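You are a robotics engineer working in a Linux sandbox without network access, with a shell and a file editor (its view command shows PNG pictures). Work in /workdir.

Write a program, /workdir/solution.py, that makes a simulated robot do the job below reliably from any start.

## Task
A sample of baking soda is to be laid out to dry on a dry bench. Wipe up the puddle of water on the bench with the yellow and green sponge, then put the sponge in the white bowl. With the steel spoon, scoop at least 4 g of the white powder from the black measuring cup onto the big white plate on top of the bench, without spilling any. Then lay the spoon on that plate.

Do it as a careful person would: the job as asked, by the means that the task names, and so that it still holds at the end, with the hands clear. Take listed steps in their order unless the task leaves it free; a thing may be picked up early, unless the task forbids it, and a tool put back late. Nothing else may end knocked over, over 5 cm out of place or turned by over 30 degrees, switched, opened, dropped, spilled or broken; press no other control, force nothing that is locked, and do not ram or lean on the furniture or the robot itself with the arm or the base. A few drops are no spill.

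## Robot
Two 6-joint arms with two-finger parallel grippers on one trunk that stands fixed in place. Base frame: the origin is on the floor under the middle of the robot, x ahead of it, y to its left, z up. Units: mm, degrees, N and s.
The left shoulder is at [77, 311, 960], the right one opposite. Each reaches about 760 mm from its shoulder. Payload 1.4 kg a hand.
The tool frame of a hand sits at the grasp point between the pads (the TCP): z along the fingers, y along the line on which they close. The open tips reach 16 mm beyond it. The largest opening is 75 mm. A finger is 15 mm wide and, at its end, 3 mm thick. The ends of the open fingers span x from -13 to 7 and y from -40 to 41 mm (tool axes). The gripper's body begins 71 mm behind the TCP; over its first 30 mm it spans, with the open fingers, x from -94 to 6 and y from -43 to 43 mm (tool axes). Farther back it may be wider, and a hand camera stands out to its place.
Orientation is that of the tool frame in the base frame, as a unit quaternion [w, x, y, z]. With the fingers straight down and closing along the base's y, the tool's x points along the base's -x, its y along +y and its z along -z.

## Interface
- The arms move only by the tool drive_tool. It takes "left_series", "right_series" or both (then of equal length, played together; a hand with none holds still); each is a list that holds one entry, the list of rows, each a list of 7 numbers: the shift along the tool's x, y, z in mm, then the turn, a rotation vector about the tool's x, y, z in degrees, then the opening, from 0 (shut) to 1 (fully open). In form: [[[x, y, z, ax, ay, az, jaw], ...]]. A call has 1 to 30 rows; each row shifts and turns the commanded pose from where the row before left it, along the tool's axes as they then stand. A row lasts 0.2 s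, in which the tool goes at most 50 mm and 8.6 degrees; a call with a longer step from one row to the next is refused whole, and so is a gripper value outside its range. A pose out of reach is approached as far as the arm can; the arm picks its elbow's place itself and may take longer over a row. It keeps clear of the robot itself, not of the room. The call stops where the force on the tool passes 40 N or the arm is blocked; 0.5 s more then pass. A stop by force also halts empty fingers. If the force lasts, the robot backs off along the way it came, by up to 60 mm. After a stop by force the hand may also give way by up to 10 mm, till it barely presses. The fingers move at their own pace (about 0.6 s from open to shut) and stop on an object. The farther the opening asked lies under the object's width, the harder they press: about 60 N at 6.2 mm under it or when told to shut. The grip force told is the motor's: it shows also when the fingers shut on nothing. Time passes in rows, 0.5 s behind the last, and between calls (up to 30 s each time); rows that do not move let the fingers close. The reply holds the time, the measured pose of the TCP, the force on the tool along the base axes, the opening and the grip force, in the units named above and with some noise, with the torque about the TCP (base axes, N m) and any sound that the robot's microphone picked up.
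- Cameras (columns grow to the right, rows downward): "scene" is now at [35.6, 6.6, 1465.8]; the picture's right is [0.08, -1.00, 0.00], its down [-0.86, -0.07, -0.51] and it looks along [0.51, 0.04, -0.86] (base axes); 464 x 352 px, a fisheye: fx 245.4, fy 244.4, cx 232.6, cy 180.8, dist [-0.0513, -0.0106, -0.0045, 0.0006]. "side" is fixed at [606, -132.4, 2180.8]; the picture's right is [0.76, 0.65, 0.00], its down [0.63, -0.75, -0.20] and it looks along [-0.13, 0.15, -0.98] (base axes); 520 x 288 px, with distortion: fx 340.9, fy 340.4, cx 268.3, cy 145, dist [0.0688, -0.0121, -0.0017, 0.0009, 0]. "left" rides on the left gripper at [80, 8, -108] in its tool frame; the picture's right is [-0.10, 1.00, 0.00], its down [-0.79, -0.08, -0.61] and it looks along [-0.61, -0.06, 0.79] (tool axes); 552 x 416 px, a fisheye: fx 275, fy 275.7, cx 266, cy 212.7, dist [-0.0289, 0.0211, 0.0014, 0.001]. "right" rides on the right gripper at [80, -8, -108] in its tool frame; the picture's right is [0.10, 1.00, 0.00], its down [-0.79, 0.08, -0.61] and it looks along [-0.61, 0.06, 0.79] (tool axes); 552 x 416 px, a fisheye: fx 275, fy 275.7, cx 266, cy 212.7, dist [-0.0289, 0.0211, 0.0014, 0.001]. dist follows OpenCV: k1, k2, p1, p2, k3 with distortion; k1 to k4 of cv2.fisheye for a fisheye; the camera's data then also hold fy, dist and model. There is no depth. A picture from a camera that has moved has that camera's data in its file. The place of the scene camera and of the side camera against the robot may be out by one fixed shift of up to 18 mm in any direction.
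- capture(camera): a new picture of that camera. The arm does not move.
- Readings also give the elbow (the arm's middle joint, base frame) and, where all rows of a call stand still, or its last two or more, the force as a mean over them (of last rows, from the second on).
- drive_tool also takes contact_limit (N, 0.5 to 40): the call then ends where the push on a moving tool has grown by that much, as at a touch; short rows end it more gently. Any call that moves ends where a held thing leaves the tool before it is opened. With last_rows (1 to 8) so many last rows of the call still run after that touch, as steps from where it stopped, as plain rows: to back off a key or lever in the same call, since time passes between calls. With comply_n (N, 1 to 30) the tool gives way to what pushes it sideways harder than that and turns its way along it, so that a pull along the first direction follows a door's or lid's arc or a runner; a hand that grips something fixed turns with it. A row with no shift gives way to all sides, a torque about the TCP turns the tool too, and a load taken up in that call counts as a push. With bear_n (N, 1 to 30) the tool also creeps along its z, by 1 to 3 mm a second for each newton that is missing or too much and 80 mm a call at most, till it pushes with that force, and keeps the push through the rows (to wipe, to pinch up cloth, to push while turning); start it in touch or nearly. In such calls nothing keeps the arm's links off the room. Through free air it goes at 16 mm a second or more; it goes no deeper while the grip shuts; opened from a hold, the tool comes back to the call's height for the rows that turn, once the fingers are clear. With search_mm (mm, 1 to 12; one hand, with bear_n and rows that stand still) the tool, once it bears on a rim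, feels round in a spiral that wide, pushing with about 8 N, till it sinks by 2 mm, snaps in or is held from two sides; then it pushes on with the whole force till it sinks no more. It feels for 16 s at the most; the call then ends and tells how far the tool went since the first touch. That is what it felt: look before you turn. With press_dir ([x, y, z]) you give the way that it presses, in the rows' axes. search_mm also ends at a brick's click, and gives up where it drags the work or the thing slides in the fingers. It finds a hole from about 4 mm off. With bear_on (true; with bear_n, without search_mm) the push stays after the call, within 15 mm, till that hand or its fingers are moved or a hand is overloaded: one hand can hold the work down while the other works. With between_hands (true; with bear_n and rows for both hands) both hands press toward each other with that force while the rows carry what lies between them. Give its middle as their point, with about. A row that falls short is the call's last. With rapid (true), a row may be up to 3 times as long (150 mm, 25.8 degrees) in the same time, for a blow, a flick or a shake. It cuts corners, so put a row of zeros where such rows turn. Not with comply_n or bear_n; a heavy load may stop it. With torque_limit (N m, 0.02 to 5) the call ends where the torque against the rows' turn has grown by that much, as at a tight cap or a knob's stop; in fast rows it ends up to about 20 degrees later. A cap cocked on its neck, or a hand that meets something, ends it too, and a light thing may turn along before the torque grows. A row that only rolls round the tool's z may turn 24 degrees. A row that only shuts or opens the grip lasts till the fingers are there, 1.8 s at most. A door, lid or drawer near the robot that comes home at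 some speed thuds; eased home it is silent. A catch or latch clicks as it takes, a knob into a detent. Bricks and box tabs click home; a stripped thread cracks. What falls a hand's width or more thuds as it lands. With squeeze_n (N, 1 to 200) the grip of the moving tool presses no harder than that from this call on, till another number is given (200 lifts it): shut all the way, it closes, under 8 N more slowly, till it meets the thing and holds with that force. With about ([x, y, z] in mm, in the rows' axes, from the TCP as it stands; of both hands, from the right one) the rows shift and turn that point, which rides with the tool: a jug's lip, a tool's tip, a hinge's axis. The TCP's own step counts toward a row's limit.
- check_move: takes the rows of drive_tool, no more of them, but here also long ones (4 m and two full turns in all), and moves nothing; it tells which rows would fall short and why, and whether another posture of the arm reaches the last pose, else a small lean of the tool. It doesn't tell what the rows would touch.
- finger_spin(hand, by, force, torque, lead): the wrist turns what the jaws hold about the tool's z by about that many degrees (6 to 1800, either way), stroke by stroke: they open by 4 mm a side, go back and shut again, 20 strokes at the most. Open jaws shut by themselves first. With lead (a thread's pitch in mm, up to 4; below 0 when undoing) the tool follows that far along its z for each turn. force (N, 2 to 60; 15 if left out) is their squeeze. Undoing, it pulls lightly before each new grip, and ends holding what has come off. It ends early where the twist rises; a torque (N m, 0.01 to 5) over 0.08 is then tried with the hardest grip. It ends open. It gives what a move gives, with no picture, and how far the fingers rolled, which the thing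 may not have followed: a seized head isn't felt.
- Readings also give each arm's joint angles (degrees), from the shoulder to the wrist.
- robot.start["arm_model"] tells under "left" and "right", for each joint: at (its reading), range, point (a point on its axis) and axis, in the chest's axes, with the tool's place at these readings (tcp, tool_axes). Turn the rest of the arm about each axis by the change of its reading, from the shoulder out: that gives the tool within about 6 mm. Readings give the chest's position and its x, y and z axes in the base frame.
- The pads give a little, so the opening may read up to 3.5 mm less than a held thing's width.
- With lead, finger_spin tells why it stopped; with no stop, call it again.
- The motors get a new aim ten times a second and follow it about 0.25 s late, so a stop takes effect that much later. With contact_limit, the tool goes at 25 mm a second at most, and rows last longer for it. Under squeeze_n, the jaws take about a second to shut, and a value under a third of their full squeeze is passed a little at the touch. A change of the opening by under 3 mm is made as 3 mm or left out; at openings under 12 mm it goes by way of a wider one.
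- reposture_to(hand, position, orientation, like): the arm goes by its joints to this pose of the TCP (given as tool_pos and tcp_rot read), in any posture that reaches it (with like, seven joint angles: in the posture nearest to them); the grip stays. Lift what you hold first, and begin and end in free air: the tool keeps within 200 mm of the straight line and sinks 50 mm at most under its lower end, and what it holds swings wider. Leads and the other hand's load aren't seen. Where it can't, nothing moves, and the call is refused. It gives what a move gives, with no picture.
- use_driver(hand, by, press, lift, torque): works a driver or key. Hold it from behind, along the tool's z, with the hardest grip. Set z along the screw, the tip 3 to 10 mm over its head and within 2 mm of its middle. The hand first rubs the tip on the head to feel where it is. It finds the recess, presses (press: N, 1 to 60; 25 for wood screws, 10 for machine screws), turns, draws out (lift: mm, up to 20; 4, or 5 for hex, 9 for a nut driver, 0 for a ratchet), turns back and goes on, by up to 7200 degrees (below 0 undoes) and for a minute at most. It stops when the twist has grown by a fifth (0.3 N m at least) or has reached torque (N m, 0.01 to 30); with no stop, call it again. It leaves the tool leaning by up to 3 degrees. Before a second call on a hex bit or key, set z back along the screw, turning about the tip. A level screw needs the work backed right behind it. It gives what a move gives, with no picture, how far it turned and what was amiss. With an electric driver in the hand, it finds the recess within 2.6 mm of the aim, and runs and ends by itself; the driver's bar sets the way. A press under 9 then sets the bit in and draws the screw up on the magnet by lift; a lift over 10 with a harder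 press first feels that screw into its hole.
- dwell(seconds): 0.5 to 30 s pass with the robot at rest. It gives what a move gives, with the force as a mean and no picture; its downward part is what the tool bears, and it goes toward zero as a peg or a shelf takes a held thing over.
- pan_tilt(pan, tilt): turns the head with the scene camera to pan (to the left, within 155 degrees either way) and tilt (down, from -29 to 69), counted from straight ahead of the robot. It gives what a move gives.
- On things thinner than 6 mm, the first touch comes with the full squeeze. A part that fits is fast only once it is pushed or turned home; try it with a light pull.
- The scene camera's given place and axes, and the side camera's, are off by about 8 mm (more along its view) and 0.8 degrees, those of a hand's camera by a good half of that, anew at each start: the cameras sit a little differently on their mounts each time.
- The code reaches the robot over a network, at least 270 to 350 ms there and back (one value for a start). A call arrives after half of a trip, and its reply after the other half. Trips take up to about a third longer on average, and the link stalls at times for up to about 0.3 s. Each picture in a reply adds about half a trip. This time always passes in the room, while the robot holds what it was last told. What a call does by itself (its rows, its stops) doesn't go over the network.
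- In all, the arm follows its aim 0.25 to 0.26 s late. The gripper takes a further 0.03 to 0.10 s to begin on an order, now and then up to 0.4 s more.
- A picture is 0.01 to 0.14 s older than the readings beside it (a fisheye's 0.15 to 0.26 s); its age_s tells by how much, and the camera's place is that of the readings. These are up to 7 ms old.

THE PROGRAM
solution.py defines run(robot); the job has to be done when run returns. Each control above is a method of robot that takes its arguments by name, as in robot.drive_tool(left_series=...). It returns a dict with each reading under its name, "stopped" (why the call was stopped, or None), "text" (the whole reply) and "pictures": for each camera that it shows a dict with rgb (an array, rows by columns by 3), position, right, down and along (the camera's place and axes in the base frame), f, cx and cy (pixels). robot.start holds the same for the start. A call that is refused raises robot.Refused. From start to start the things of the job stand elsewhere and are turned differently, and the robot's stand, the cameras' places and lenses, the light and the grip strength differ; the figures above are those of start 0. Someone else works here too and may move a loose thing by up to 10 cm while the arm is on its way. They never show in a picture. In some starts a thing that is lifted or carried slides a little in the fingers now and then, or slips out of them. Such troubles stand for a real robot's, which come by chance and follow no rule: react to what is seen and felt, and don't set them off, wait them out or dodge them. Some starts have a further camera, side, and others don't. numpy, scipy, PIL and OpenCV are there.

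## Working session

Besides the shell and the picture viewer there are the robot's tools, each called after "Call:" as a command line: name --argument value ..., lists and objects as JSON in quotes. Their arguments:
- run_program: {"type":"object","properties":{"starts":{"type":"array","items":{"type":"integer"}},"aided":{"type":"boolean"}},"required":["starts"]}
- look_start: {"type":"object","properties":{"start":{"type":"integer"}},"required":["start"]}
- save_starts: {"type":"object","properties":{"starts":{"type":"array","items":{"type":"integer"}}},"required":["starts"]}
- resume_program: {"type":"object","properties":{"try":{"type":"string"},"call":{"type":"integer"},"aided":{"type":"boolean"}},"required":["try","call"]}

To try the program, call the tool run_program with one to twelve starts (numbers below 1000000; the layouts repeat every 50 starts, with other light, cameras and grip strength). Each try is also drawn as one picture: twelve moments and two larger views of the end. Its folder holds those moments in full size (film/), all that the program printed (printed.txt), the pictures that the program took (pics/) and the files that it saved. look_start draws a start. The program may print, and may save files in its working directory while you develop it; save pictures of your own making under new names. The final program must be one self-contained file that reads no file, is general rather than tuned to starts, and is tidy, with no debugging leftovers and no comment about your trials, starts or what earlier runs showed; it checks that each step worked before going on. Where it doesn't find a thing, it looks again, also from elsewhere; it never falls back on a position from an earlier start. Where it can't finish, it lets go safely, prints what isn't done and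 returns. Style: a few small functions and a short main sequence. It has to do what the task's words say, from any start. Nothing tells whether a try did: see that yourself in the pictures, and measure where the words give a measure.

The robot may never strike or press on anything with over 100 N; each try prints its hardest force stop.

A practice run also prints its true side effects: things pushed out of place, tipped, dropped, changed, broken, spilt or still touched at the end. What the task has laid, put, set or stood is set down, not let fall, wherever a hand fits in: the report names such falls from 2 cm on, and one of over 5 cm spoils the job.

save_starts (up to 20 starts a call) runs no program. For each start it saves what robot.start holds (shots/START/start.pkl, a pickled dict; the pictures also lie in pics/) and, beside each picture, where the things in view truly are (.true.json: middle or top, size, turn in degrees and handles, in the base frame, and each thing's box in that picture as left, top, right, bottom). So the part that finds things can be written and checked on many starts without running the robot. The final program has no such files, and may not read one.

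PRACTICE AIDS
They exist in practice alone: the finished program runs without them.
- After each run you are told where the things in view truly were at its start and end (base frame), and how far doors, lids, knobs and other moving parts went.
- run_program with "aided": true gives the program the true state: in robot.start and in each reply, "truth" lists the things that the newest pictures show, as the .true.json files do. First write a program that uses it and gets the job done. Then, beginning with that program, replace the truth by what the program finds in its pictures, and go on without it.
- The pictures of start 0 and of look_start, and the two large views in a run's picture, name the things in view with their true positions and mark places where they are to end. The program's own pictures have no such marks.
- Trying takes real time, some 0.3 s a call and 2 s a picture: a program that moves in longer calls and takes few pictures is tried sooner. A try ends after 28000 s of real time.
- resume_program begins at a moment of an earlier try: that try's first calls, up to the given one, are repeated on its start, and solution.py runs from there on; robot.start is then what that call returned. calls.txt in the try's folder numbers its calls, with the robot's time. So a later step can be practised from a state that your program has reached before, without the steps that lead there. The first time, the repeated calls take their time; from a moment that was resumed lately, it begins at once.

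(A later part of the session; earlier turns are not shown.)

View /workdir/out/m1.png

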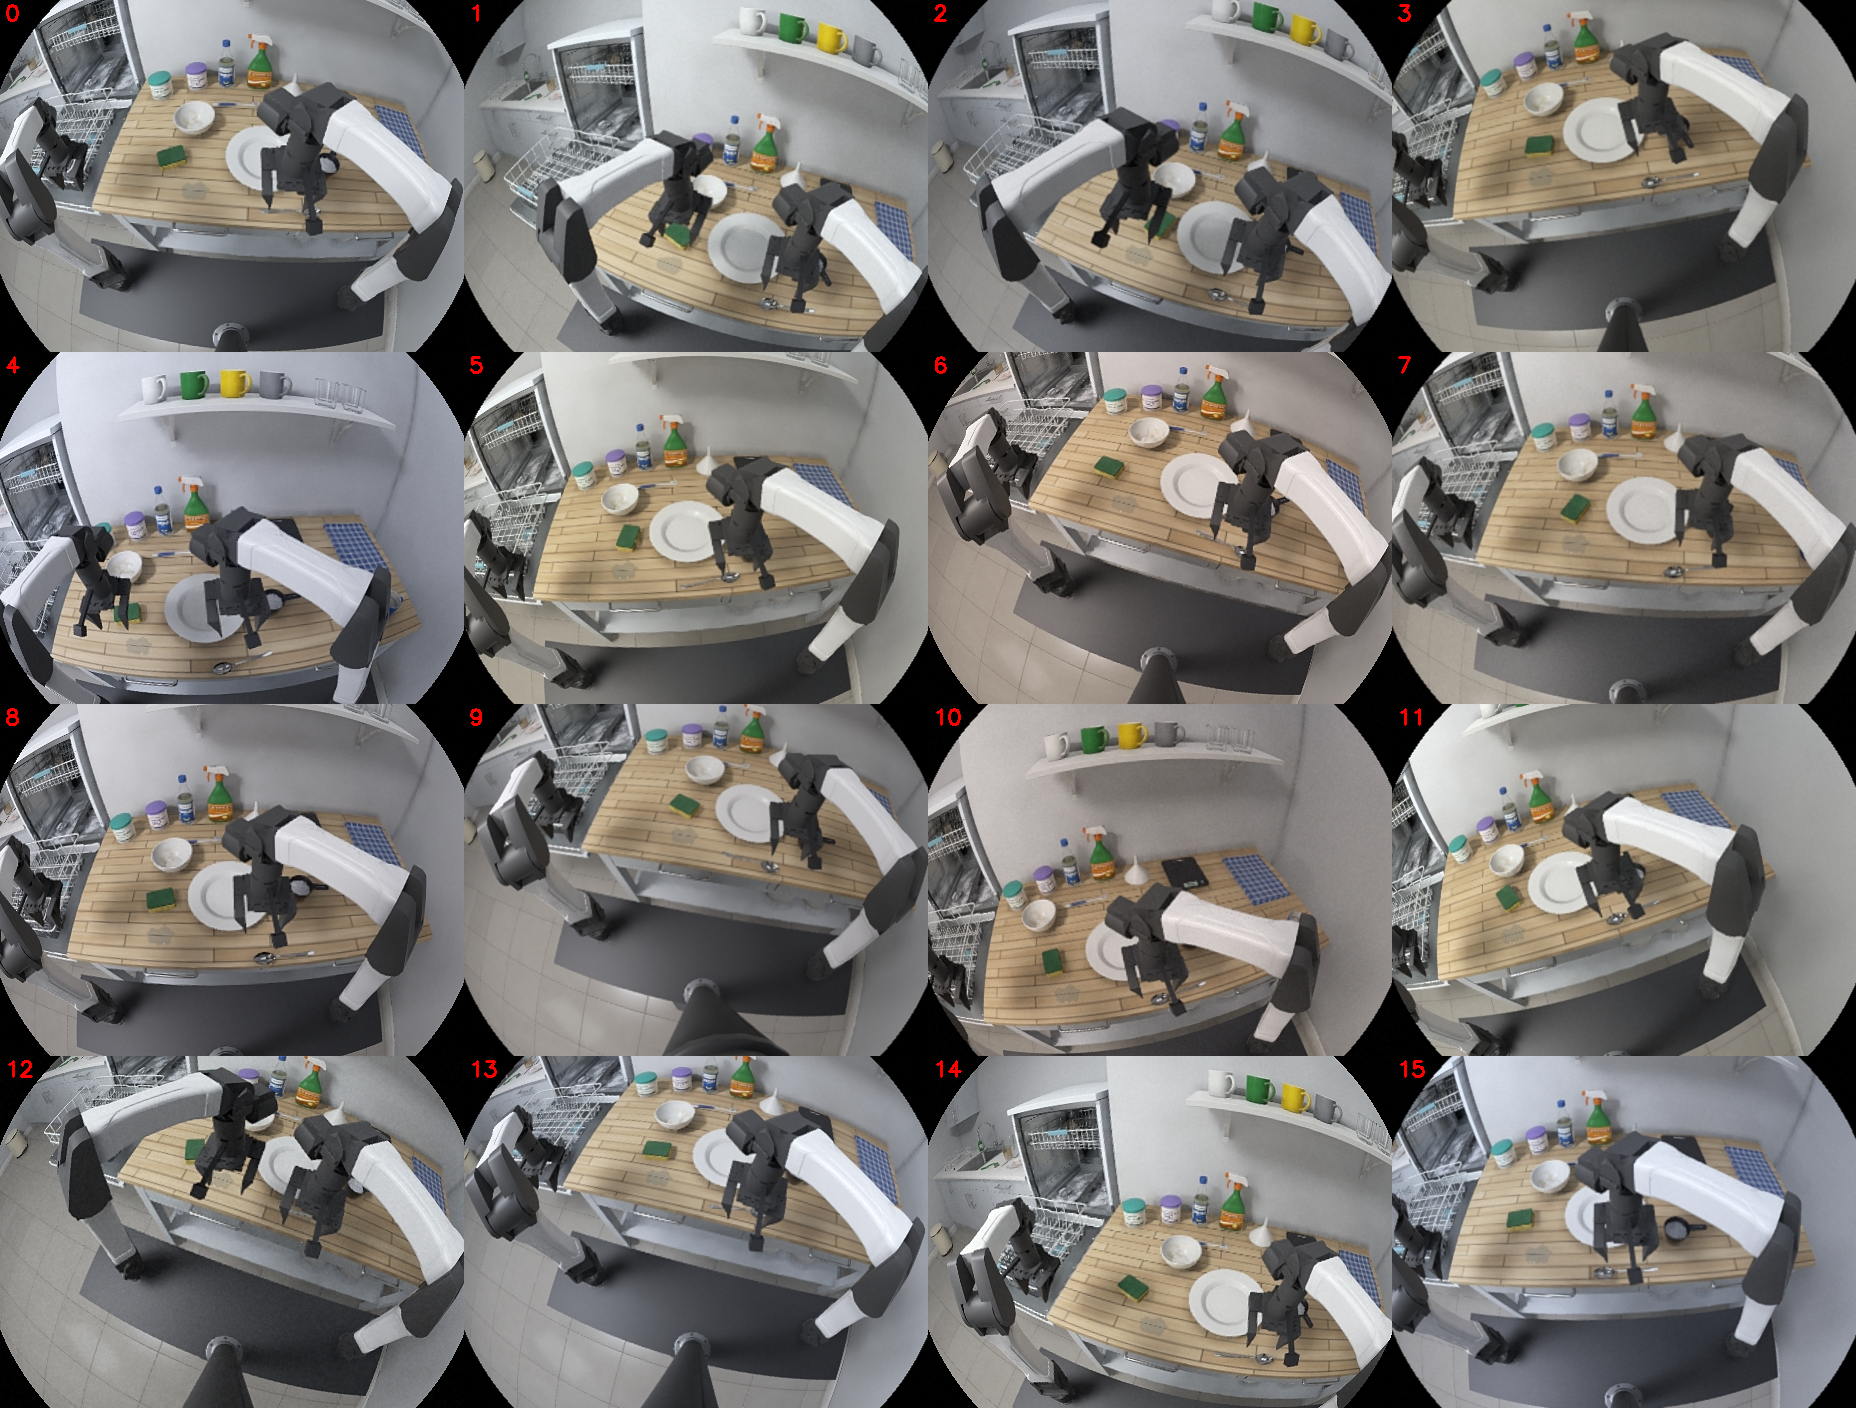

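View /workdir/out/m4.png

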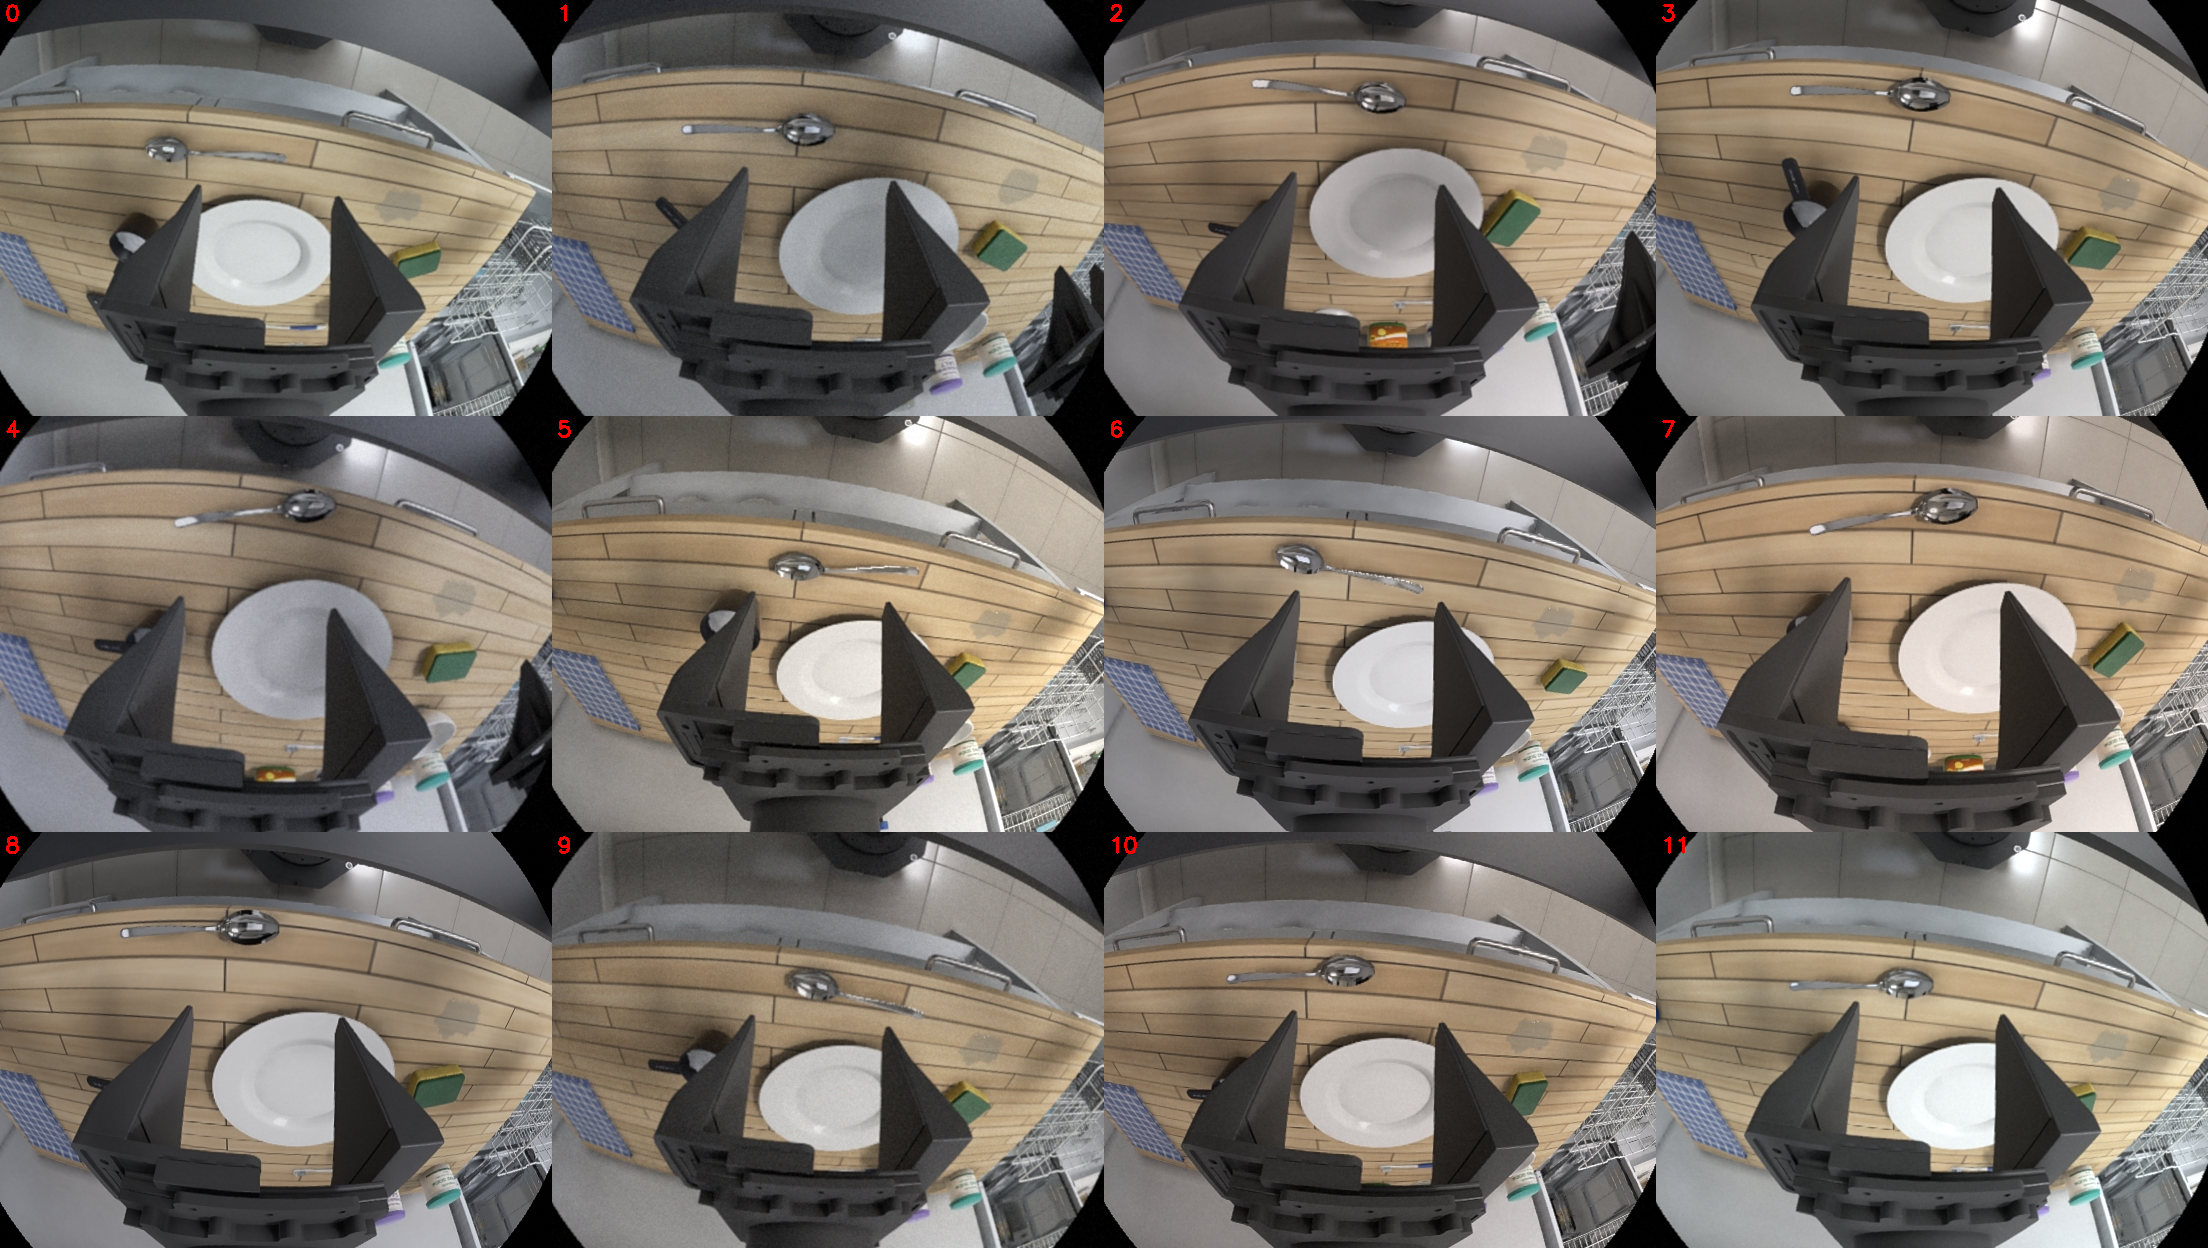

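```bash
cd /workdir; cat > dev/base.py <<'E'
import numpy as np, cv2, pickle
from scipy.spatial.transform import Rotation as Rot
np.set_printoptions(precision=1,suppress=True,linewidth=160)
def R_of(q): return Rot.from_quat([q[1],q[2],q[3],q[0]]).as_matrix()
DOWN=np.diag([-1.,1,-1])
def Rz(a): return Rot.from_euler('z',a,degrees=True).as_matrix()
def Ry(a): return Rot.from_euler('y',a,degrees=True).as_matrix()
def Rx(a): return Rot.from_euler('x',a,degrees=True).as_matrix()
def pose(r,h): return np.array(r[h+'_tool_pos'],float),R_of(r[h+'_tcp_rot'])
def rows_to(p0,R0,p1,R1,jaw,step=30,turn=7):
    rv=Rot.from_matrix(R0.T@R1).as_rotvec(degrees=True)
    n=int(max(1,np.ceil(np.linalg.norm(p1-p0)/step),np.ceil(np.linalg.norm(rv)/turn)))
    rows=[];R=R0
    for i in range(n):
        rows.append([*(R.T@(p1-p0)/n),*(rv/n),jaw]); R=R@Rot.from_rotvec(rv/n,degrees=True).as_matrix()
    return [[float(x) for x in r] for r in rows]
E
cat dev/base.py > solution.py; cat >> solution.py <<'E'
def run(robot):
    r=robot.start
    print(r.get('truth'))
    log=[]
    def go(h,p,R,jaw=1):
        nonlocal r
        p0,R0=pose(r,h)
        rows=rows_to(p0,R0,np.array(p,float),R,jaw)
        for i in range(0,len(rows),30):
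            r=robot.drive_tool(**{h+'_series':[rows[i:i+30]]})
        p1,R1=pose(r,h)
        print(h,'want',np.array(p),'err',p1-p,Rot.from_matrix(R1@R.T).as_rotvec(degrees=True),r['stopped'],r['time_s'],list(r['pictures']),r[h+'_force'],r[h+'_joint angles'])
    def cap(c):
        nonlocal r
        x=robot.capture(camera=c); log.append(x); return x
    for i in range(3):
        r=robot.drive_tool(right_series=[[[0,0,0,0,0,0,1]]*2]); print(pose(r,'right')[0],r['time_s'])
    print(r['text']); print(r.keys())
    x=cap('right'); print(x['text']); print(x.keys()); print(x.get('truth'))
    go('right',[500,-290,960],DOWN); cap('right')
    go('right',[480,-290,900],DOWN); cap('right')
    go('right',[530,-290,930],Ry(25)@DOWN); cap('right')
    go('right',[330,-150,960],DOWN); cap('right')
    go('right',[310,-150,870],DOWN); cap('right')
    go('right',[330,-150,900],Rz(90)@DOWN); cap('right')
    go('right',[330,-350,960],DOWN); cap('right')
    x=cap('scene'); print(x.get('truth'))
    go('left',[350,150,960],DOWN); cap('left')
    go('left',[360,150,880],DOWN); cap('left')
    go('left',[470,240,900],DOWN); cap('left')
    go('left',[600,200,950],DOWN); cap('left')
    go('left',[600,200,950],DOWN,0); cap('left')
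    print(robot.check_move(right_series=[[[0,0,0,0,0,-150,1],[0,0,-200,0,0,0,1]]]))
    pickle.dump(log,open('log.pkl','wb'))
E
```

```text
(no output)
```

Call:
run_program --starts '[0]' --aided true

```text
start 0: the program ran to its end; ended at 36 s after 30 calls; force stops 0; side effects: sponge was laid on the spill, not wiped over it; picture: runs/004_start0/film.png
truly, at the start (base frame, mm): sponge middle [492.0, 246.0, 816.0]; used cereal bowl middle [648.0, 190.0, 834.0], turned -105.0 degrees; spoon middle [330.0, -150.0, 809.0], turned -90.0 degrees; measuring cup middle [515.0, -290.0, 828.0], turned -31.0 degrees; dinner plate middle [520.0, -70.0, 812.0], turned -90.0 degrees; cutlery basket middle [446.0, 746.0, 833.0], turned 0.0 degrees
truly, at the end (base frame, mm): sponge middle [492.0, 246.0, 816.0]; used cereal bowl middle [648.0, 190.0, 834.0], turned -105.0 degrees; spoon middle [330.0, -150.0, 809.0], turned -90.0 degrees; measuring cup middle [515.0, -290.0, 828.0], turned -31.0 degrees; dinner plate middle [520.0, -70.0, 812.0], turned -90.0 degrees; left bench drawer middle [490.0, 132.0, 674.0], slid to 0.0 (shut 0.0, open 420.0); toothbrush middle [785.0, 50.0, 808.0], turned -85.0 degrees; right bench drawer middle [490.0, -513.0, 674.0], slid to 0.0 (shut 0.0, open 420.0); baking soda lid middle [850.0, 380.0, 895.0], turned -90.0 degrees; used mug middle [400.0, -718.0, 847.0], turned -90.0 degrees; baking soda tub middle [850.0, 380.0, 849.0], turned -90.0 degrees; dishwasher salt lid middle [910.0, 230.0, 902.0], turned -90.0 degrees; dishwasher salt tub middle [910.0, 230.0, 852.0], turned -90.0 degrees; vinegar bottle middle [920.0, 100.0, 916.0], turned -90.0 degrees
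truly, parts that move: right bench drawer slides from 0 (shut) to 420 (open) mm: 0 at the start, 0 to 0 on the way, 0 at the end; left bench drawer slides from 0 (shut) to 420 (open) mm: 0 at the start, 0 to 0 on the way, 0 at the end
rom here)', 'right hand would fall short': 'row 1, 2 (row 1: joint 6 at its end (1 is at the shoulder); short by 2.0 mm and 35.0 degrees; no clear posture reaches the last pose from here)', 'truth': [{'name': 'sponge', 'centre': [492.0, 246.0, 816.0], 'corners': [[538.0, 217.0, 803.0], [501.0, 299.0, 803.0], [446.0, 274.0, 803.0], [483.0, 193.0, 817.0]], 'top_z': 832.0}, {'name': 'used cereal bowl', 'centre': [648.0, 190.0, 834.0], 'size': [150.0, 148.0, 68.0], 'yaw': -105.0, 'tilt': 0, 'foot_top_z': [800.0, 868.0]}, {'name': 'spoon', 'centre': [330.0, -150.0, 809.0], 'size': [189.0, 39.0, 18.0], 'yaw': -90.0, 'tilt': 0, 'foot_top_z': [800.0, 818.0], 'handles': [[330.0, -124.0, 808.0]]}, {'name': 'measuring cup', 'centre': [515.0, -290.0, 828.0], 'size': [140.0, 81.0, 55.0], 'yaw': -31.0, 'tilt': 0, 'foot_top_z': [800.0, 855.0], 'handles': [[554.0, -313.0, 852.0]]}, {'name': 'dinner plate', 'centre': [520.0, -70.0, 812.0], 'size': [270.0, 266.0, 25.0], 'yaw': -90.0, 'tilt': 0, 'foot_top_z': [800.0, 825.0]}, {'name': 'left bench drawer', 'centre': [490.0, 132.0, 674.0], 'handles': [[274.0, 132.0, 709.0]], 'moves': 'slides', 'axis': [-1.0, 0.0, 0.0], 'now': 0.0, 'shut_open': [0.0, 420.0]}, {'name': 'toothbrush', 'centre': [785.0, 50.0, 808.0], 'size': [190.0, 15.0, 17.0], 'yaw': -85.0, 'tilt': 0, 'foot_top_z': [800.0, 817.0], 'handles': [[782.0, 88.0, 804.0]]}, {'name': 'right bench drawer', 'centre': [490.0, -513.0, 674.0], 'handles': [[274.0, -513.0, 709.0]], 'moves': 'slides', 'axis': [-1.0, 0.0, 0.0], 'now': 0.0, 'shut_open': [0.0, 420.0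]}, {'name': 'baking soda lid', 'centre': [850.0, 380.0, 895.0], 'size': [102.0, 100.0, 14.0], 'yaw': -90.0, 'tilt': 0, 'foot_top_z': [888.0, 901.0]}, {'name': 'used mug', 'centre': [400.0, -718.0, 847.0], 'size': [116.0, 78.0, 95.0], 'yaw': -90.0, 'tilt': 0, 'foot_top_z': [800.0, 895.0], 'handles': [[400.0, -772.0, 855.0]]}, {'name': 'baking soda tub', 'centre': [850.0, 380.0, 849.0], 'size': [94.0, 94.0, 98.0], 'yaw': -90.0, 'tilt': 0, 'foot_top_z': [800.0, 898.0]}, {'name': 'dishwasher salt lid', 'centre': [910.0, 230.0, 902.0], 'size': [92.0, 90.0, 14.0], 'yaw': -90.0, 'tilt': 0, 'foot_top_z': [895.0, 908.0]}, {'name': 'dishwasher salt tub', 'centre': [910.0, 230.0, 852.0], 'size': [84.0, 84.0, 105.0], 'yaw': -90.0, 'tilt': 0, 'foot_top_z': [800.0, 905.0]}, {'name': 'vinegar bottle', 'centre': [920.0, 100.0, 916.0], 'size': [66.0, 66.0, 233.0], 'yaw': -90.0, 'tilt': 0, 'foot_top_z': [800.0, 1033.0]}], 'pictures': {}}
```

```bash
cd /workdir; ls runs/004_start0 runs/004_start0/*/; cut -c1-420 runs/004_start0/printed.txt | head -70; cat runs/004_start0/calls.txt | cut -c1-150 | head
```

```text
runs/004_start0:
calls.txt
film
film.png
log.pkl
pics
printed.txt
solution.py

runs/004_start0/film/:
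00_0s.png
01_7s.png
02_7s.png
03_13s.png
04_19s.png
05_19s.png
06_24s.png
07_24s.png
08_29s.png
09_35s.png
10_35s.png
11_36s.png

runs/004_start0/pics/:
000_left.json
000_left.png
000_right.json
000_right.png
000_scene.json
000_scene.png
000_side.json
000_side.png
004_right.json
004_right.png
007_right.json
007_right.png
009_right.json
009_right.png
011_right.json
011_right.png
014_right.json
014_right.png
016_right.json
016_right.png
019_right.json
019_right.png
021_right.json
021_right.png
022_scene.json
022_scene.png
024_left.json
024_left.png
027_left.json
027_left.png
029_left.json
029_left.png
031_left.json
031_left.png
034_left.json
034_left.png
[{'name': 'sponge', 'centre': [492.0, 246.0, 816.0], 'corners': [[538.0, 217.0, 803.0], [501.0, 299.0, 803.0], [446.0, 274.0, 803.0], [483.0, 193.0, 817.0]], 'top_z': 832.0}, {'name': 'used cereal bowl', 'centre': [648.0, 190.0, 834.0], 'size': [150.0, 148.0, 68.0], 'yaw': -105.0, 'tilt': 0, 'foot_top_z': [800.0, 868.0]}, {'name': 'spoon', 'centre': [330.0, -150.0, 809.0], 'size': [189.0, 39.0, 18.0], 'yaw': -90.0, '
[ 255. -100. 1018.] 1.1
[ 255. -100. 1018.] 2.3
[ 255. -100. 1018.] 3.5
time_s: 3.5
left_tool_pos: [259.9, 467.3, 994.2]
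left_tcp_rot: [0.0, -0.002, 1.0, 0.005]
left_force: [-0.5, 0.7, -0.5]
left_mean force: [-0.14, -0.36, 0.22]
left_wrist_torque: [0.0, 0.01, -0.01]
left_finger_gap: 75.0
left_gripper_force: 0.1
left_joint angles: [-34.2, 4.9, 0.0, 96.2, 78.5, 90.5, -34.0]
left_elbow: [95.1, 324.0, 1223.1]
right_tool_pos: [255.0, -100.0, 1018.0]
right_tcp_rot: [0.003, -0.002, 1.0, -0.002]
right_force: [0.0, -0.3, -0.4]
right_mean force: [0.17, -0.19, -0.05]
right_wrist_torque: [-0.01, 0.0, 0.02]
right_finger_gap: 75.0
right_gripper_force: 0.1
right_joint angles: [40.2, 9.1, 0.0, 86.0, 84.8, 90.4, 40.0]
right_elbow: [107.0, -259.9, 1221.1]
right joints allow a turn about the tool's z of: [80.0, -170.0]
chest position: [0.1, -0.2, 960.0]
chest axes: [[1.0, 0.0, 0.0], [0.0, 1.0, 0.0], [0.0, 0.0, 1.0]]
head pan, tilt: [4.6, 59.4]
dict_keys(['stopped', 'text', 'time_s', 'left_tool_pos', 'left_tcp_rot', 'left_force', 'left_mean force', 'left_wrist_torque', 'left_finger_gap', 'left_gripper_force', 'left_joint angles', 'left_elbow', 'right_tool_pos', 'right_tcp_rot', 'right_force', 'right_mean force', 'right_wrist_torque', 'right_finger_gap', 'right_gripper_force', 'right_joint angles', 'right_elbow', "right joints allow a turn about the tool's z
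taken
dict_keys(['stopped', 'text', 'taken', 'truth', 'pictures'])
[{'name': 'sponge', 'centre': [492.0, 246.0, 816.0], 'corners': [[538.0, 217.0, 803.0], [501.0, 299.0, 803.0], [446.0, 274.0, 803.0], [483.0, 193.0, 817.0]], 'top_z': 832.0}, {'name': 'used cereal bowl', 'centre': [648.0, 190.0, 834.0], 'size': [150.0, 148.0, 68.0], 'yaw': -105.0, 'tilt': 0, 'foot_top_z': [800.0, 868.0]}, {'name': 'spoon', 'centre': [330.0, -150.0, 809.0], 'size': [189.0, 39.0, 18.0], 'yaw': -90.0, '
right want [ 500 -290  960] err [-40.1  29.1   8.9] [-0.6 -0.7 -0.2] None 6.8 [] [0.7, 1.0, 0.3] [5.3, 41.9, 0.0, 49.6, 87.9, 90.7, 5.5]
right want [ 480 -290  900] err [1.4 0.4 3.2] [ 0.2 -0.5  0. ] None 8.7 [] [-9.9, 0.6, -1.6] [1.2, 46.3, 0.0, 57.1, 76.1, 89.8, 1.2]
right want [ 530 -290  930] err [-42.1   0.6 -22.6] [  0.2 -21.3   0.2] None 10.2 [] [-12.3, -0.2, -2.5] [1.3, 55.5, 0.0, 40.3, 87.8, 89.9, 1.0]
right want [ 330 -150  960] err [ 1.1  0.9 -5.8] [0.6 1.1 0.2] None 13.3 [] [6.6, 3.6, 2.4] [25.1, 17.8, 0.0, 89.9, 73.0, 89.0, 24.9]
right want [ 310 -150  870] err [1.6 0.3 4.9] [ 0.1 -0.3 -0.2] None 15.3 [] [0.4, 0.9, 2.6] [26.9, 17.0, 0.0, 109.3, 53.3, 90.1, 27.1]
right want [ 330 -150  900] err [ 0.1 -1.8 -4.4] [-0.6  0.1 -0.4] None 19.2 [] [0.5, -0.9, -0.8] [35.5, 16.2, 0.0, 105.7, 58.5, 90.3, -54.0]
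right want [ 330 -350  960] err [-0.5  0.3  0.3] [ 0.2 -0.3  0.7] None 23.1 [] [-2.5, 0.5, -0.8] [-9.0, 9.6, 0.0, 98.5, 71.5, 89.8, -9.7]
[{'name': 'sponge', 'centre': [492.0, 246.0, 816.0], 'corners': [[538.0, 217.0, 803.0], [501.0, 299.0, 803.0], [446.0, 274.0, 803.0], [483.0, 193.0, 817.0]], 'top_z': 832.0}, {'name': 'used cereal bowl', 'centre': [648.0, 190.0, 834.0], 'size': [150.0, 148.0, 68.0], 'yaw': -105.0, 'tilt': 0, 'foot_top_z': [800.0, 868.0]}, {'name': 'spoon', 'centre': [330.0, -150.0, 809.0], 'size': [189.0, 39.0, 18.0], 'yaw': -90.0, '
left want [350 150 960] err [-1.4  0.6  1.3] [-0.3 -0.1 -0.1] None 27.3 [] [-4.7, 1.6, -2.1] [24.1, 20.3, 0.0, 84.9, 74.6, 89.7, 24.0]
left want [360 150 880] err [ 1.8 -3.6  3.4] [-0.5 -0.6  0.1] None 29.2 [] [-0.3, -0.3, 2.8] [23.8, 25.7, 0.0, 95.0, 58.6, 89.7, 23.9]
left want [470 240 900] err [-1.7  1.8 -1.6] [0.5 0.2 0. ] None 31.5 [] [-5.1, -0.5, -1.1] [7.5, 44.5, 0.0, 61.5, 74.3, 90.4, 7.5]
left want [600 200 950] err [-98.   35.4 -37.9] [ 0.3 -0.2 -0.1] None 33.1 [] [-13.5, 2.1, -2.0] [7.7, 57.3, 0.0, 35.0, 87.5, 90.3, 7.6]
left want [600 200 950] err [-97.7  34.5 -40.6] [ 0.3  0.  -0.2] None 35.3 [] [-12.7, 1.9, -3.1] [7.8, 57.8, 0.0, 34.8, 87.5, 90.4, 7.7]
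{'stopped': None, 'text': 'right hand would fall short: row 1, 2 (row 1: joint 6 at its end (1 is at the shoulder); short by 2.0 mm and 35.0 degrees; no clear posture reaches the last pose from here)', 'right hand would fall short': 'row 1, 2 (row 1: joint 6 at its end (1 is at the shoulder); short by 2.0 mm and 35.0 degrees; no clear posture reaches the last pose from here)', 'truth': [{'name': 'sponge', 'centre': [
1 1.1 s drive_tool
2 2.3 s drive_tool
3 3.5 s drive_tool
4 3.9 s capture
5 6.8 s drive_tool
6 7.2 s capture
7 8.7 s drive_tool
8 9.0 s capture
9 10.2 s drive_tool
10 10.5 s capture
```

```bash
cd /workdir; cat > dev/sheet.py <<'E'
import sys,cv2,numpy as np,os
# sheet.py out ncols scale files...
out=sys.argv[1];n=int(sys.argv[2]);sc=float(sys.argv[3])
ims=[]
for f in sys.argv[4:]:
    im=cv2.imread(f)
    if im is None: continue
    im=cv2.resize(im,None,fx=sc,fy=sc,interpolation=cv2.INTER_CUBIC if sc>1 else cv2.INTER_AREA)
    cv2.putText(im,os.path.basename(f)[:-4],(5,16),0,0.5,(0,0,255),1); ims.append(im)
H=max(i.shape[0] for i in ims);W=max(i.shape[1] for i in ims)
rows=(len(ims)+n-1)//n
M=np.zeros((rows*H,n*W,3),np.uint8)
for k,im in enumerate(ims): M[k//n*H:k//n*H+im.shape[0],k%n*W:k%n*W+im.shape[1]]=im
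cv2.imwrite(out,M)
E
cd runs/004_start0/pics; python3 ../../../dev/sheet.py ../../../out/a.png 3 1 007_right.png 009_right.png 011_right.png 014_right.png 016_right.png 019_right.png 022_scene.png 024_left.png 027_left.png 029_left.png 031_left.png 034_left.png
```

```text
(no output)
```

View /workdir/out/a.png

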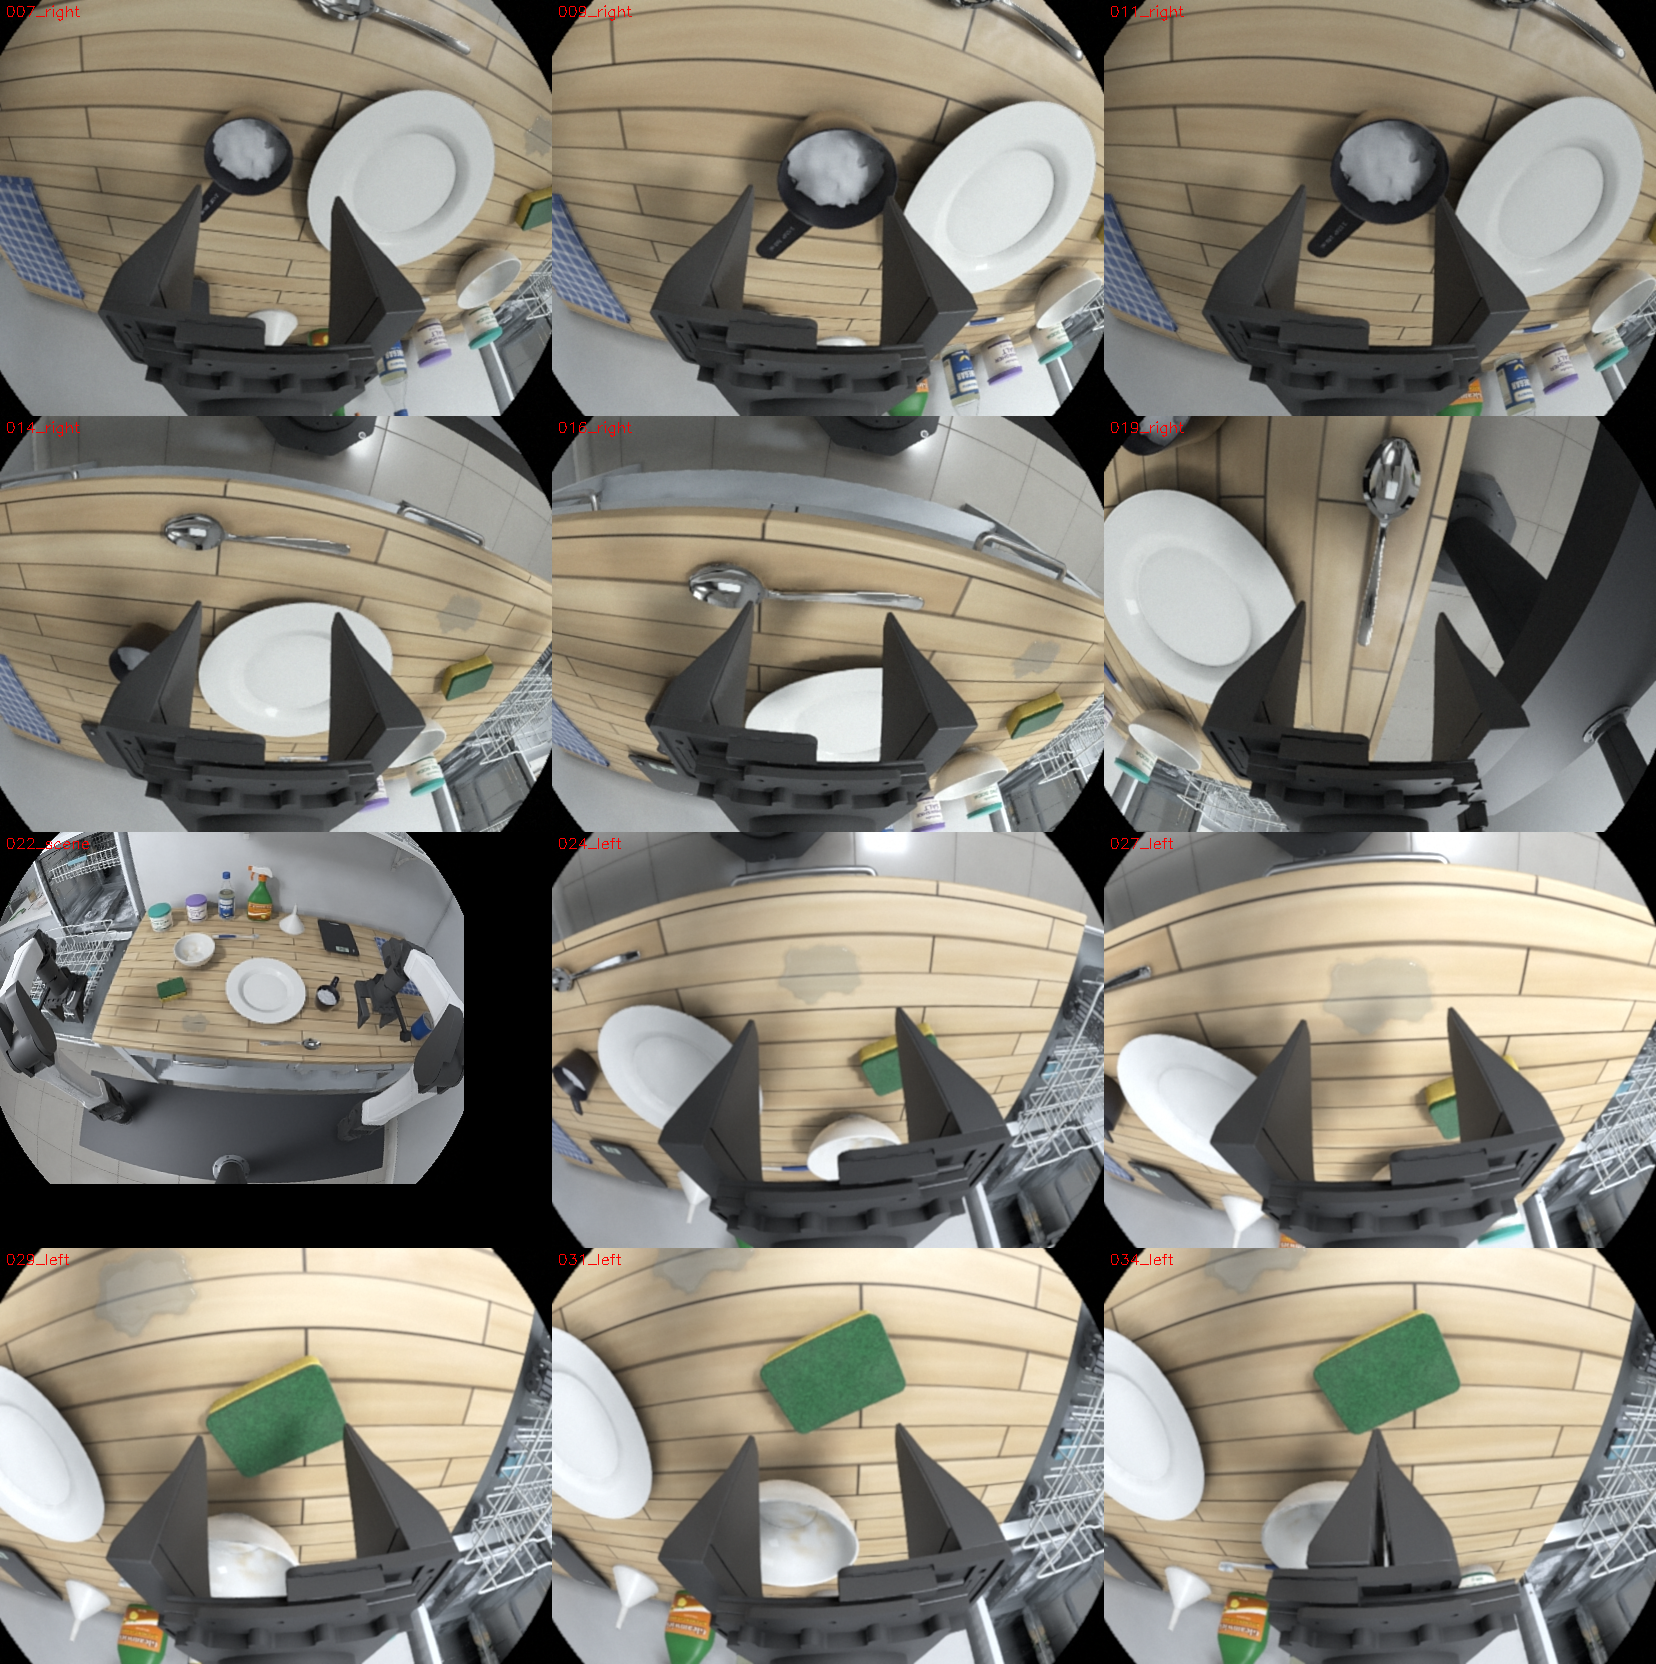

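```bash
cd /workdir; python3 - <<'E'
import cv2,numpy as np
d='runs/004_start0/pics/'
a=cv2.imread(d+'009_right.png')[90:280,180:370]; b=cv2.imread(d+'016_right.png')[110:230,120:400]; c=cv2.imread(d+'019_right.png')[0:250,230:350]
a=cv2.resize(a,None,fx=4,fy=4,interpolation=cv2.INTER_CUBIC); a=(255*(a/255.)**0.6).astype(np.uint8)
b=cv2.resize(b,None,fx=3,fy=3,interpolation=cv2.INTER_CUBIC);c=cv2.resize(np.rot90(c),None,fx=3,fy=3,interpolation=cv2.INTER_CUBIC)
M=np.zeros((760,1600,3),np.uint8); M[:760,:760]=a; M[:360,760:1600]=b; M[380:740,760:1510]=c
cv2.imwrite('out/a.png',M)
E
python3 - <<'E'
import pickle,numpy as np
for i in [0,1,3,5,12,30]:
    s=pickle.load(open(f'/workdir/shots/{i}/start.pkl','rb'))
    print(i,s['chest position'],s['head pan, tilt'],s['left_tool_pos'],s['right_tool_pos'],s['right_tcp_rot'],s['pictures']['scene']['position'],[ (c,p['rgb'].shape[:2],p['f'],p['model']) for c,p in s['pictures'].items()])
    for c in ['left','right']:
        p=s['pictures'][c]
        import sys; sys.path.insert(0,'/workdir/dev')
        from base import *
        P,R=pose(s,c); print('   ',c,R.T@(p['position']-P),np.round(R.T@p['along']*100), p['cx'],p['cy'],p['dist']*1000)
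E
```

```text
0 [0.1, -0.2, 960.0] [4.6, 59.4] [259.9, 467.2, 994.3] [254.9, -100.1, 1018.0] [0.003, -0.002, 1.0, -0.002] [  35.6    6.6 1465.8] [('scene', (352, 464), 245.4, 'fisheye'), ('right', (416, 552), 275.0, 'fisheye'), ('left', (416, 552), 275.0, 'fisheye'), ('side', (288, 520), 340.9, 'radial')]
    left [  78.8    6.6 -107.7] [-61.  -6.  79.] 266.0 212.7 [-28.9  21.1   1.4   1. ]
    right [  80.3   -8.6 -108.2] [-61.   6.  79.] 266.0 212.7 [-28.9  21.1   1.4   1. ]
1 [0.1, -0.1, 960.0] [20.8, 44.6] [329.1, 212.3, 994.7] [267.3, -59.0, 995.8] [0.004, -0.002, 1.0, 0.002] [  49.2   36.3 1489.6] [('scene', (352, 464), 245.4, 'fisheye'), ('right', (416, 552), 275.0, 'fisheye'), ('left', (416, 552), 275.0, 'fisheye'), ('side', (288, 520), 256.9, 'radial')]
    left [  80.5    5.9 -107.7] [-61.  -6.  79.] 266.0 212.7 [-28.9  21.1   1.4   1. ]
    right [  80.6   -7.9 -108.2] [-61.   6.  79.] 266.0 212.7 [-28.9  21.1   1.4   1. ]
3 [0.1, -0.0, 960.1] [-9.8, 66.3] [255.6, 473.5, 994.4] [310.4, -125.6, 995.8] [0.004, -0.001, 1.0, -0.003] [  23.5  -12.  1456.6] [('scene', (352, 464), 245.4, 'fisheye'), ('right', (416, 552), 275.0, 'fisheye'), ('left', (416, 552), 275.0, 'fisheye'), ('side', (288, 520), 386.0, 'radial')]
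    left [  80.     9.4 -107.6] [-61.  -6.  79.] 266.0 212.7 [-28.9  21.1   1.4   1. ]
    right [  79.3   -7.4 -107.8] [-61.   6.  79.] 266.0 212.7 [-28.9  21.1   1.4   1. ]
5 [0.1, -0.1, 960.2] [-5.1, 52.2] [247.3, 479.8, 993.5] [303.0, -133.7, 994.8] [-0.007, 0.0, 1.0, -0.003] [  46.    -8.2 1476.7] [('scene', (352, 464), 245.4, 'fisheye'), ('right', (416, 552), 275.0, 'fisheye'), ('left', (416, 552), 275.0, 'fisheye'), ('side', (288, 520), 291.0, 'radial')]
    left [  80.6    6.8 -108.2] [-61.  -6.  79.] 266.0 212.7 [-28.9  21.1   1.4   1. ]
    right [  79.9   -7.9 -107.1] [-61.   6.  79.] 266.0 212.7 [-28.9  21.1   1.4   1. ]
12 [0.1, 0.0, 960.1] [21.0, 68.8] [302.0, 135.8, 994.7] [265.3, -64.4, 995.2] [0.001, -0.002, 1.0, -0.003] [  15.8   23.7 1453.6] [('scene', (352, 464), 245.4, 'fisheye'), ('right', (416, 552), 275.0, 'fisheye'), ('left', (416, 552), 275.0, 'fisheye'), ('side', (288, 520), 346.4, 'radial')]
    left [  80.1    9.2 -107.9] [-61.  -6.  79.] 266.0 212.7 [-28.9  21.1   1.4   1. ]
    right [  79.3   -7.3 -108.3] [-61.   6.  79.] 266.0 212.7 [-28.9  21.1   1.4   1. ]
30 [0.1, -0.1, 960.1] [-10.7, 56.9] [245.5, 482.9, 993.4] [261.7, -79.5, 995.7] [0.003, -0.001, 1.0, 0.002] [  38.2  -16.  1469.5] [('scene', (352, 464), 245.4, 'fisheye'), ('right', (416, 552), 275.0, 'fisheye'), ('left', (416, 552), 275.0, 'fisheye'), ('side', (288, 520), 341.5, 'radial')]
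    left [  80.7    7.  -107.7] [-61.  -6.  79.] 266.0 212.7 [-28.9  21.1   1.4   1. ]
    right [  80.6   -7.4 -108.4] [-61.   6.  79.] 266.0 212.7 [-28.9  21.1   1.4   1. ]
```

View /workdir/out/a.png

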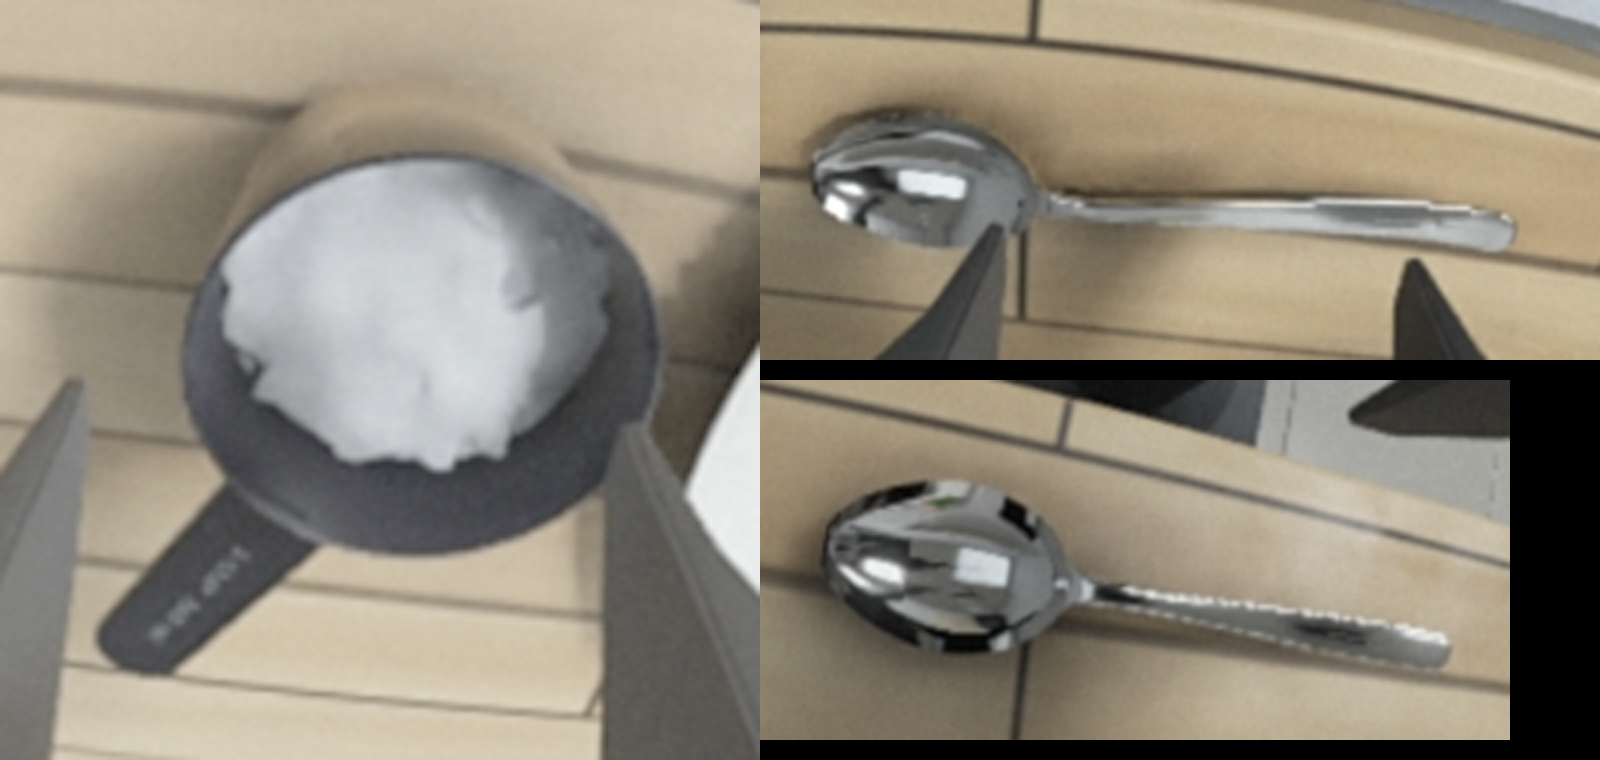

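```bash
cd /workdir; cat > dev/cam.py <<'E'
import numpy as np, cv2, json
from scipy.spatial.transform import Rotation as Rot
class Cam:
    def __init__(s,p):
        s.rgb=p['rgb']; s.pos=np.array(p['position'],float)
        u,_,v=np.linalg.svd(np.array([p['right'],p['down'],p['along']],float).T); s.R=u@v
        s.f=np.array([p['f'],p.get('fy',p['f'])]); s.c=np.array([p['cx'],p['cy']]); s.k=np.array(p['dist'],float); s.model=p['model']
    def warp(s,t): return t*(1+s.k[0]*t**2+s.k[1]*t**4+s.k[2]*t**6+s.k[3]*t**8)
    def project(s,P):
        q=(np.asarray(P,float)-s.pos)@s.R
        r=np.hypot(q[...,0],q[...,1])+1e-9
        if s.model=='fisheye':
            t=np.minimum(np.arctan2(r,q[...,2]),1.5); return q[...,:2]*(s.warp(t)/r)[...,None]*s.f+s.c
        x=q[...,:2]/q[...,2:]; r2=(x**2).sum(-1)[...,None]
        return x*(1+s.k[0]*r2+s.k[1]*r2**2)*s.f+s.c
    def local(s,uv):
        x=(np.asarray(uv,float)-s.c)/s.f; d=np.linalg.norm(x,axis=-1)+1e-9
        tt=np.linspace(0,1.5,600); t=np.interp(d,s.warp(tt),tt)
        return np.concatenate([x*(np.sin(t)/d)[...,None],np.cos(t)[...,None]],-1)
    def rays(s,uv): return s.local(uv)@s.R.T
    def on(s,uv,z):
        d=s.rays(uv); return s.pos+d*((z-s.pos[2])/d[...,2])[...,None]
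    def top(s,x0,x1,y0,y1,z=800,mm=1):
        X,Y=np.meshgrid(np.arange(x1,x0,-mm),np.arange(y1,y0,-mm),indexing='ij')
        uv=s.project(np.stack([X,Y,np.full(X.shape,z)],-1)).astype(np.float32)
        return cv2.remap(s.rgb,uv[...,0],uv[...,1],cv2.INTER_CUBIC)
def load(f):
    p=json.load(open(f+'.json')); p['rgb']=cv2.imread(f+'.png')[:,:,::-1].copy(); return Cam(p)
E
python3 - <<'E'
import sys; sys.path.insert(0,'dev')
from cam import *
ims=[]
for n in ['022_scene','007_right','014_right','024_left']:
    c=load('runs/004_start0/pics/'+n)
    im=c.top(200,850,-500,550,mm=1.25)
    def px(x,y): return (int((550-y)/1.25),int((850-x)/1.25))
    for (x,y,z,r) in [(520,-70,825,135),(648,190,868,75),(490,-275,855,40.5)]:
        a=np.linspace(0,6.3,60); P=np.stack([x+r*np.cos(a),y+r*np.sin(a),z+0*a],1)
        Q=c.on(c.project(P),800)
        for q in Q: cv2.circle(im,px(q[0],q[1]),1,(255,0,0),-1)
    ims.append(im)
cv2.imwrite('out/a.png',np.vstack([np.hstack(ims[:2]),np.hstack(ims[2:])])[:,:,::-1])
E
```

```text
(no output)
```

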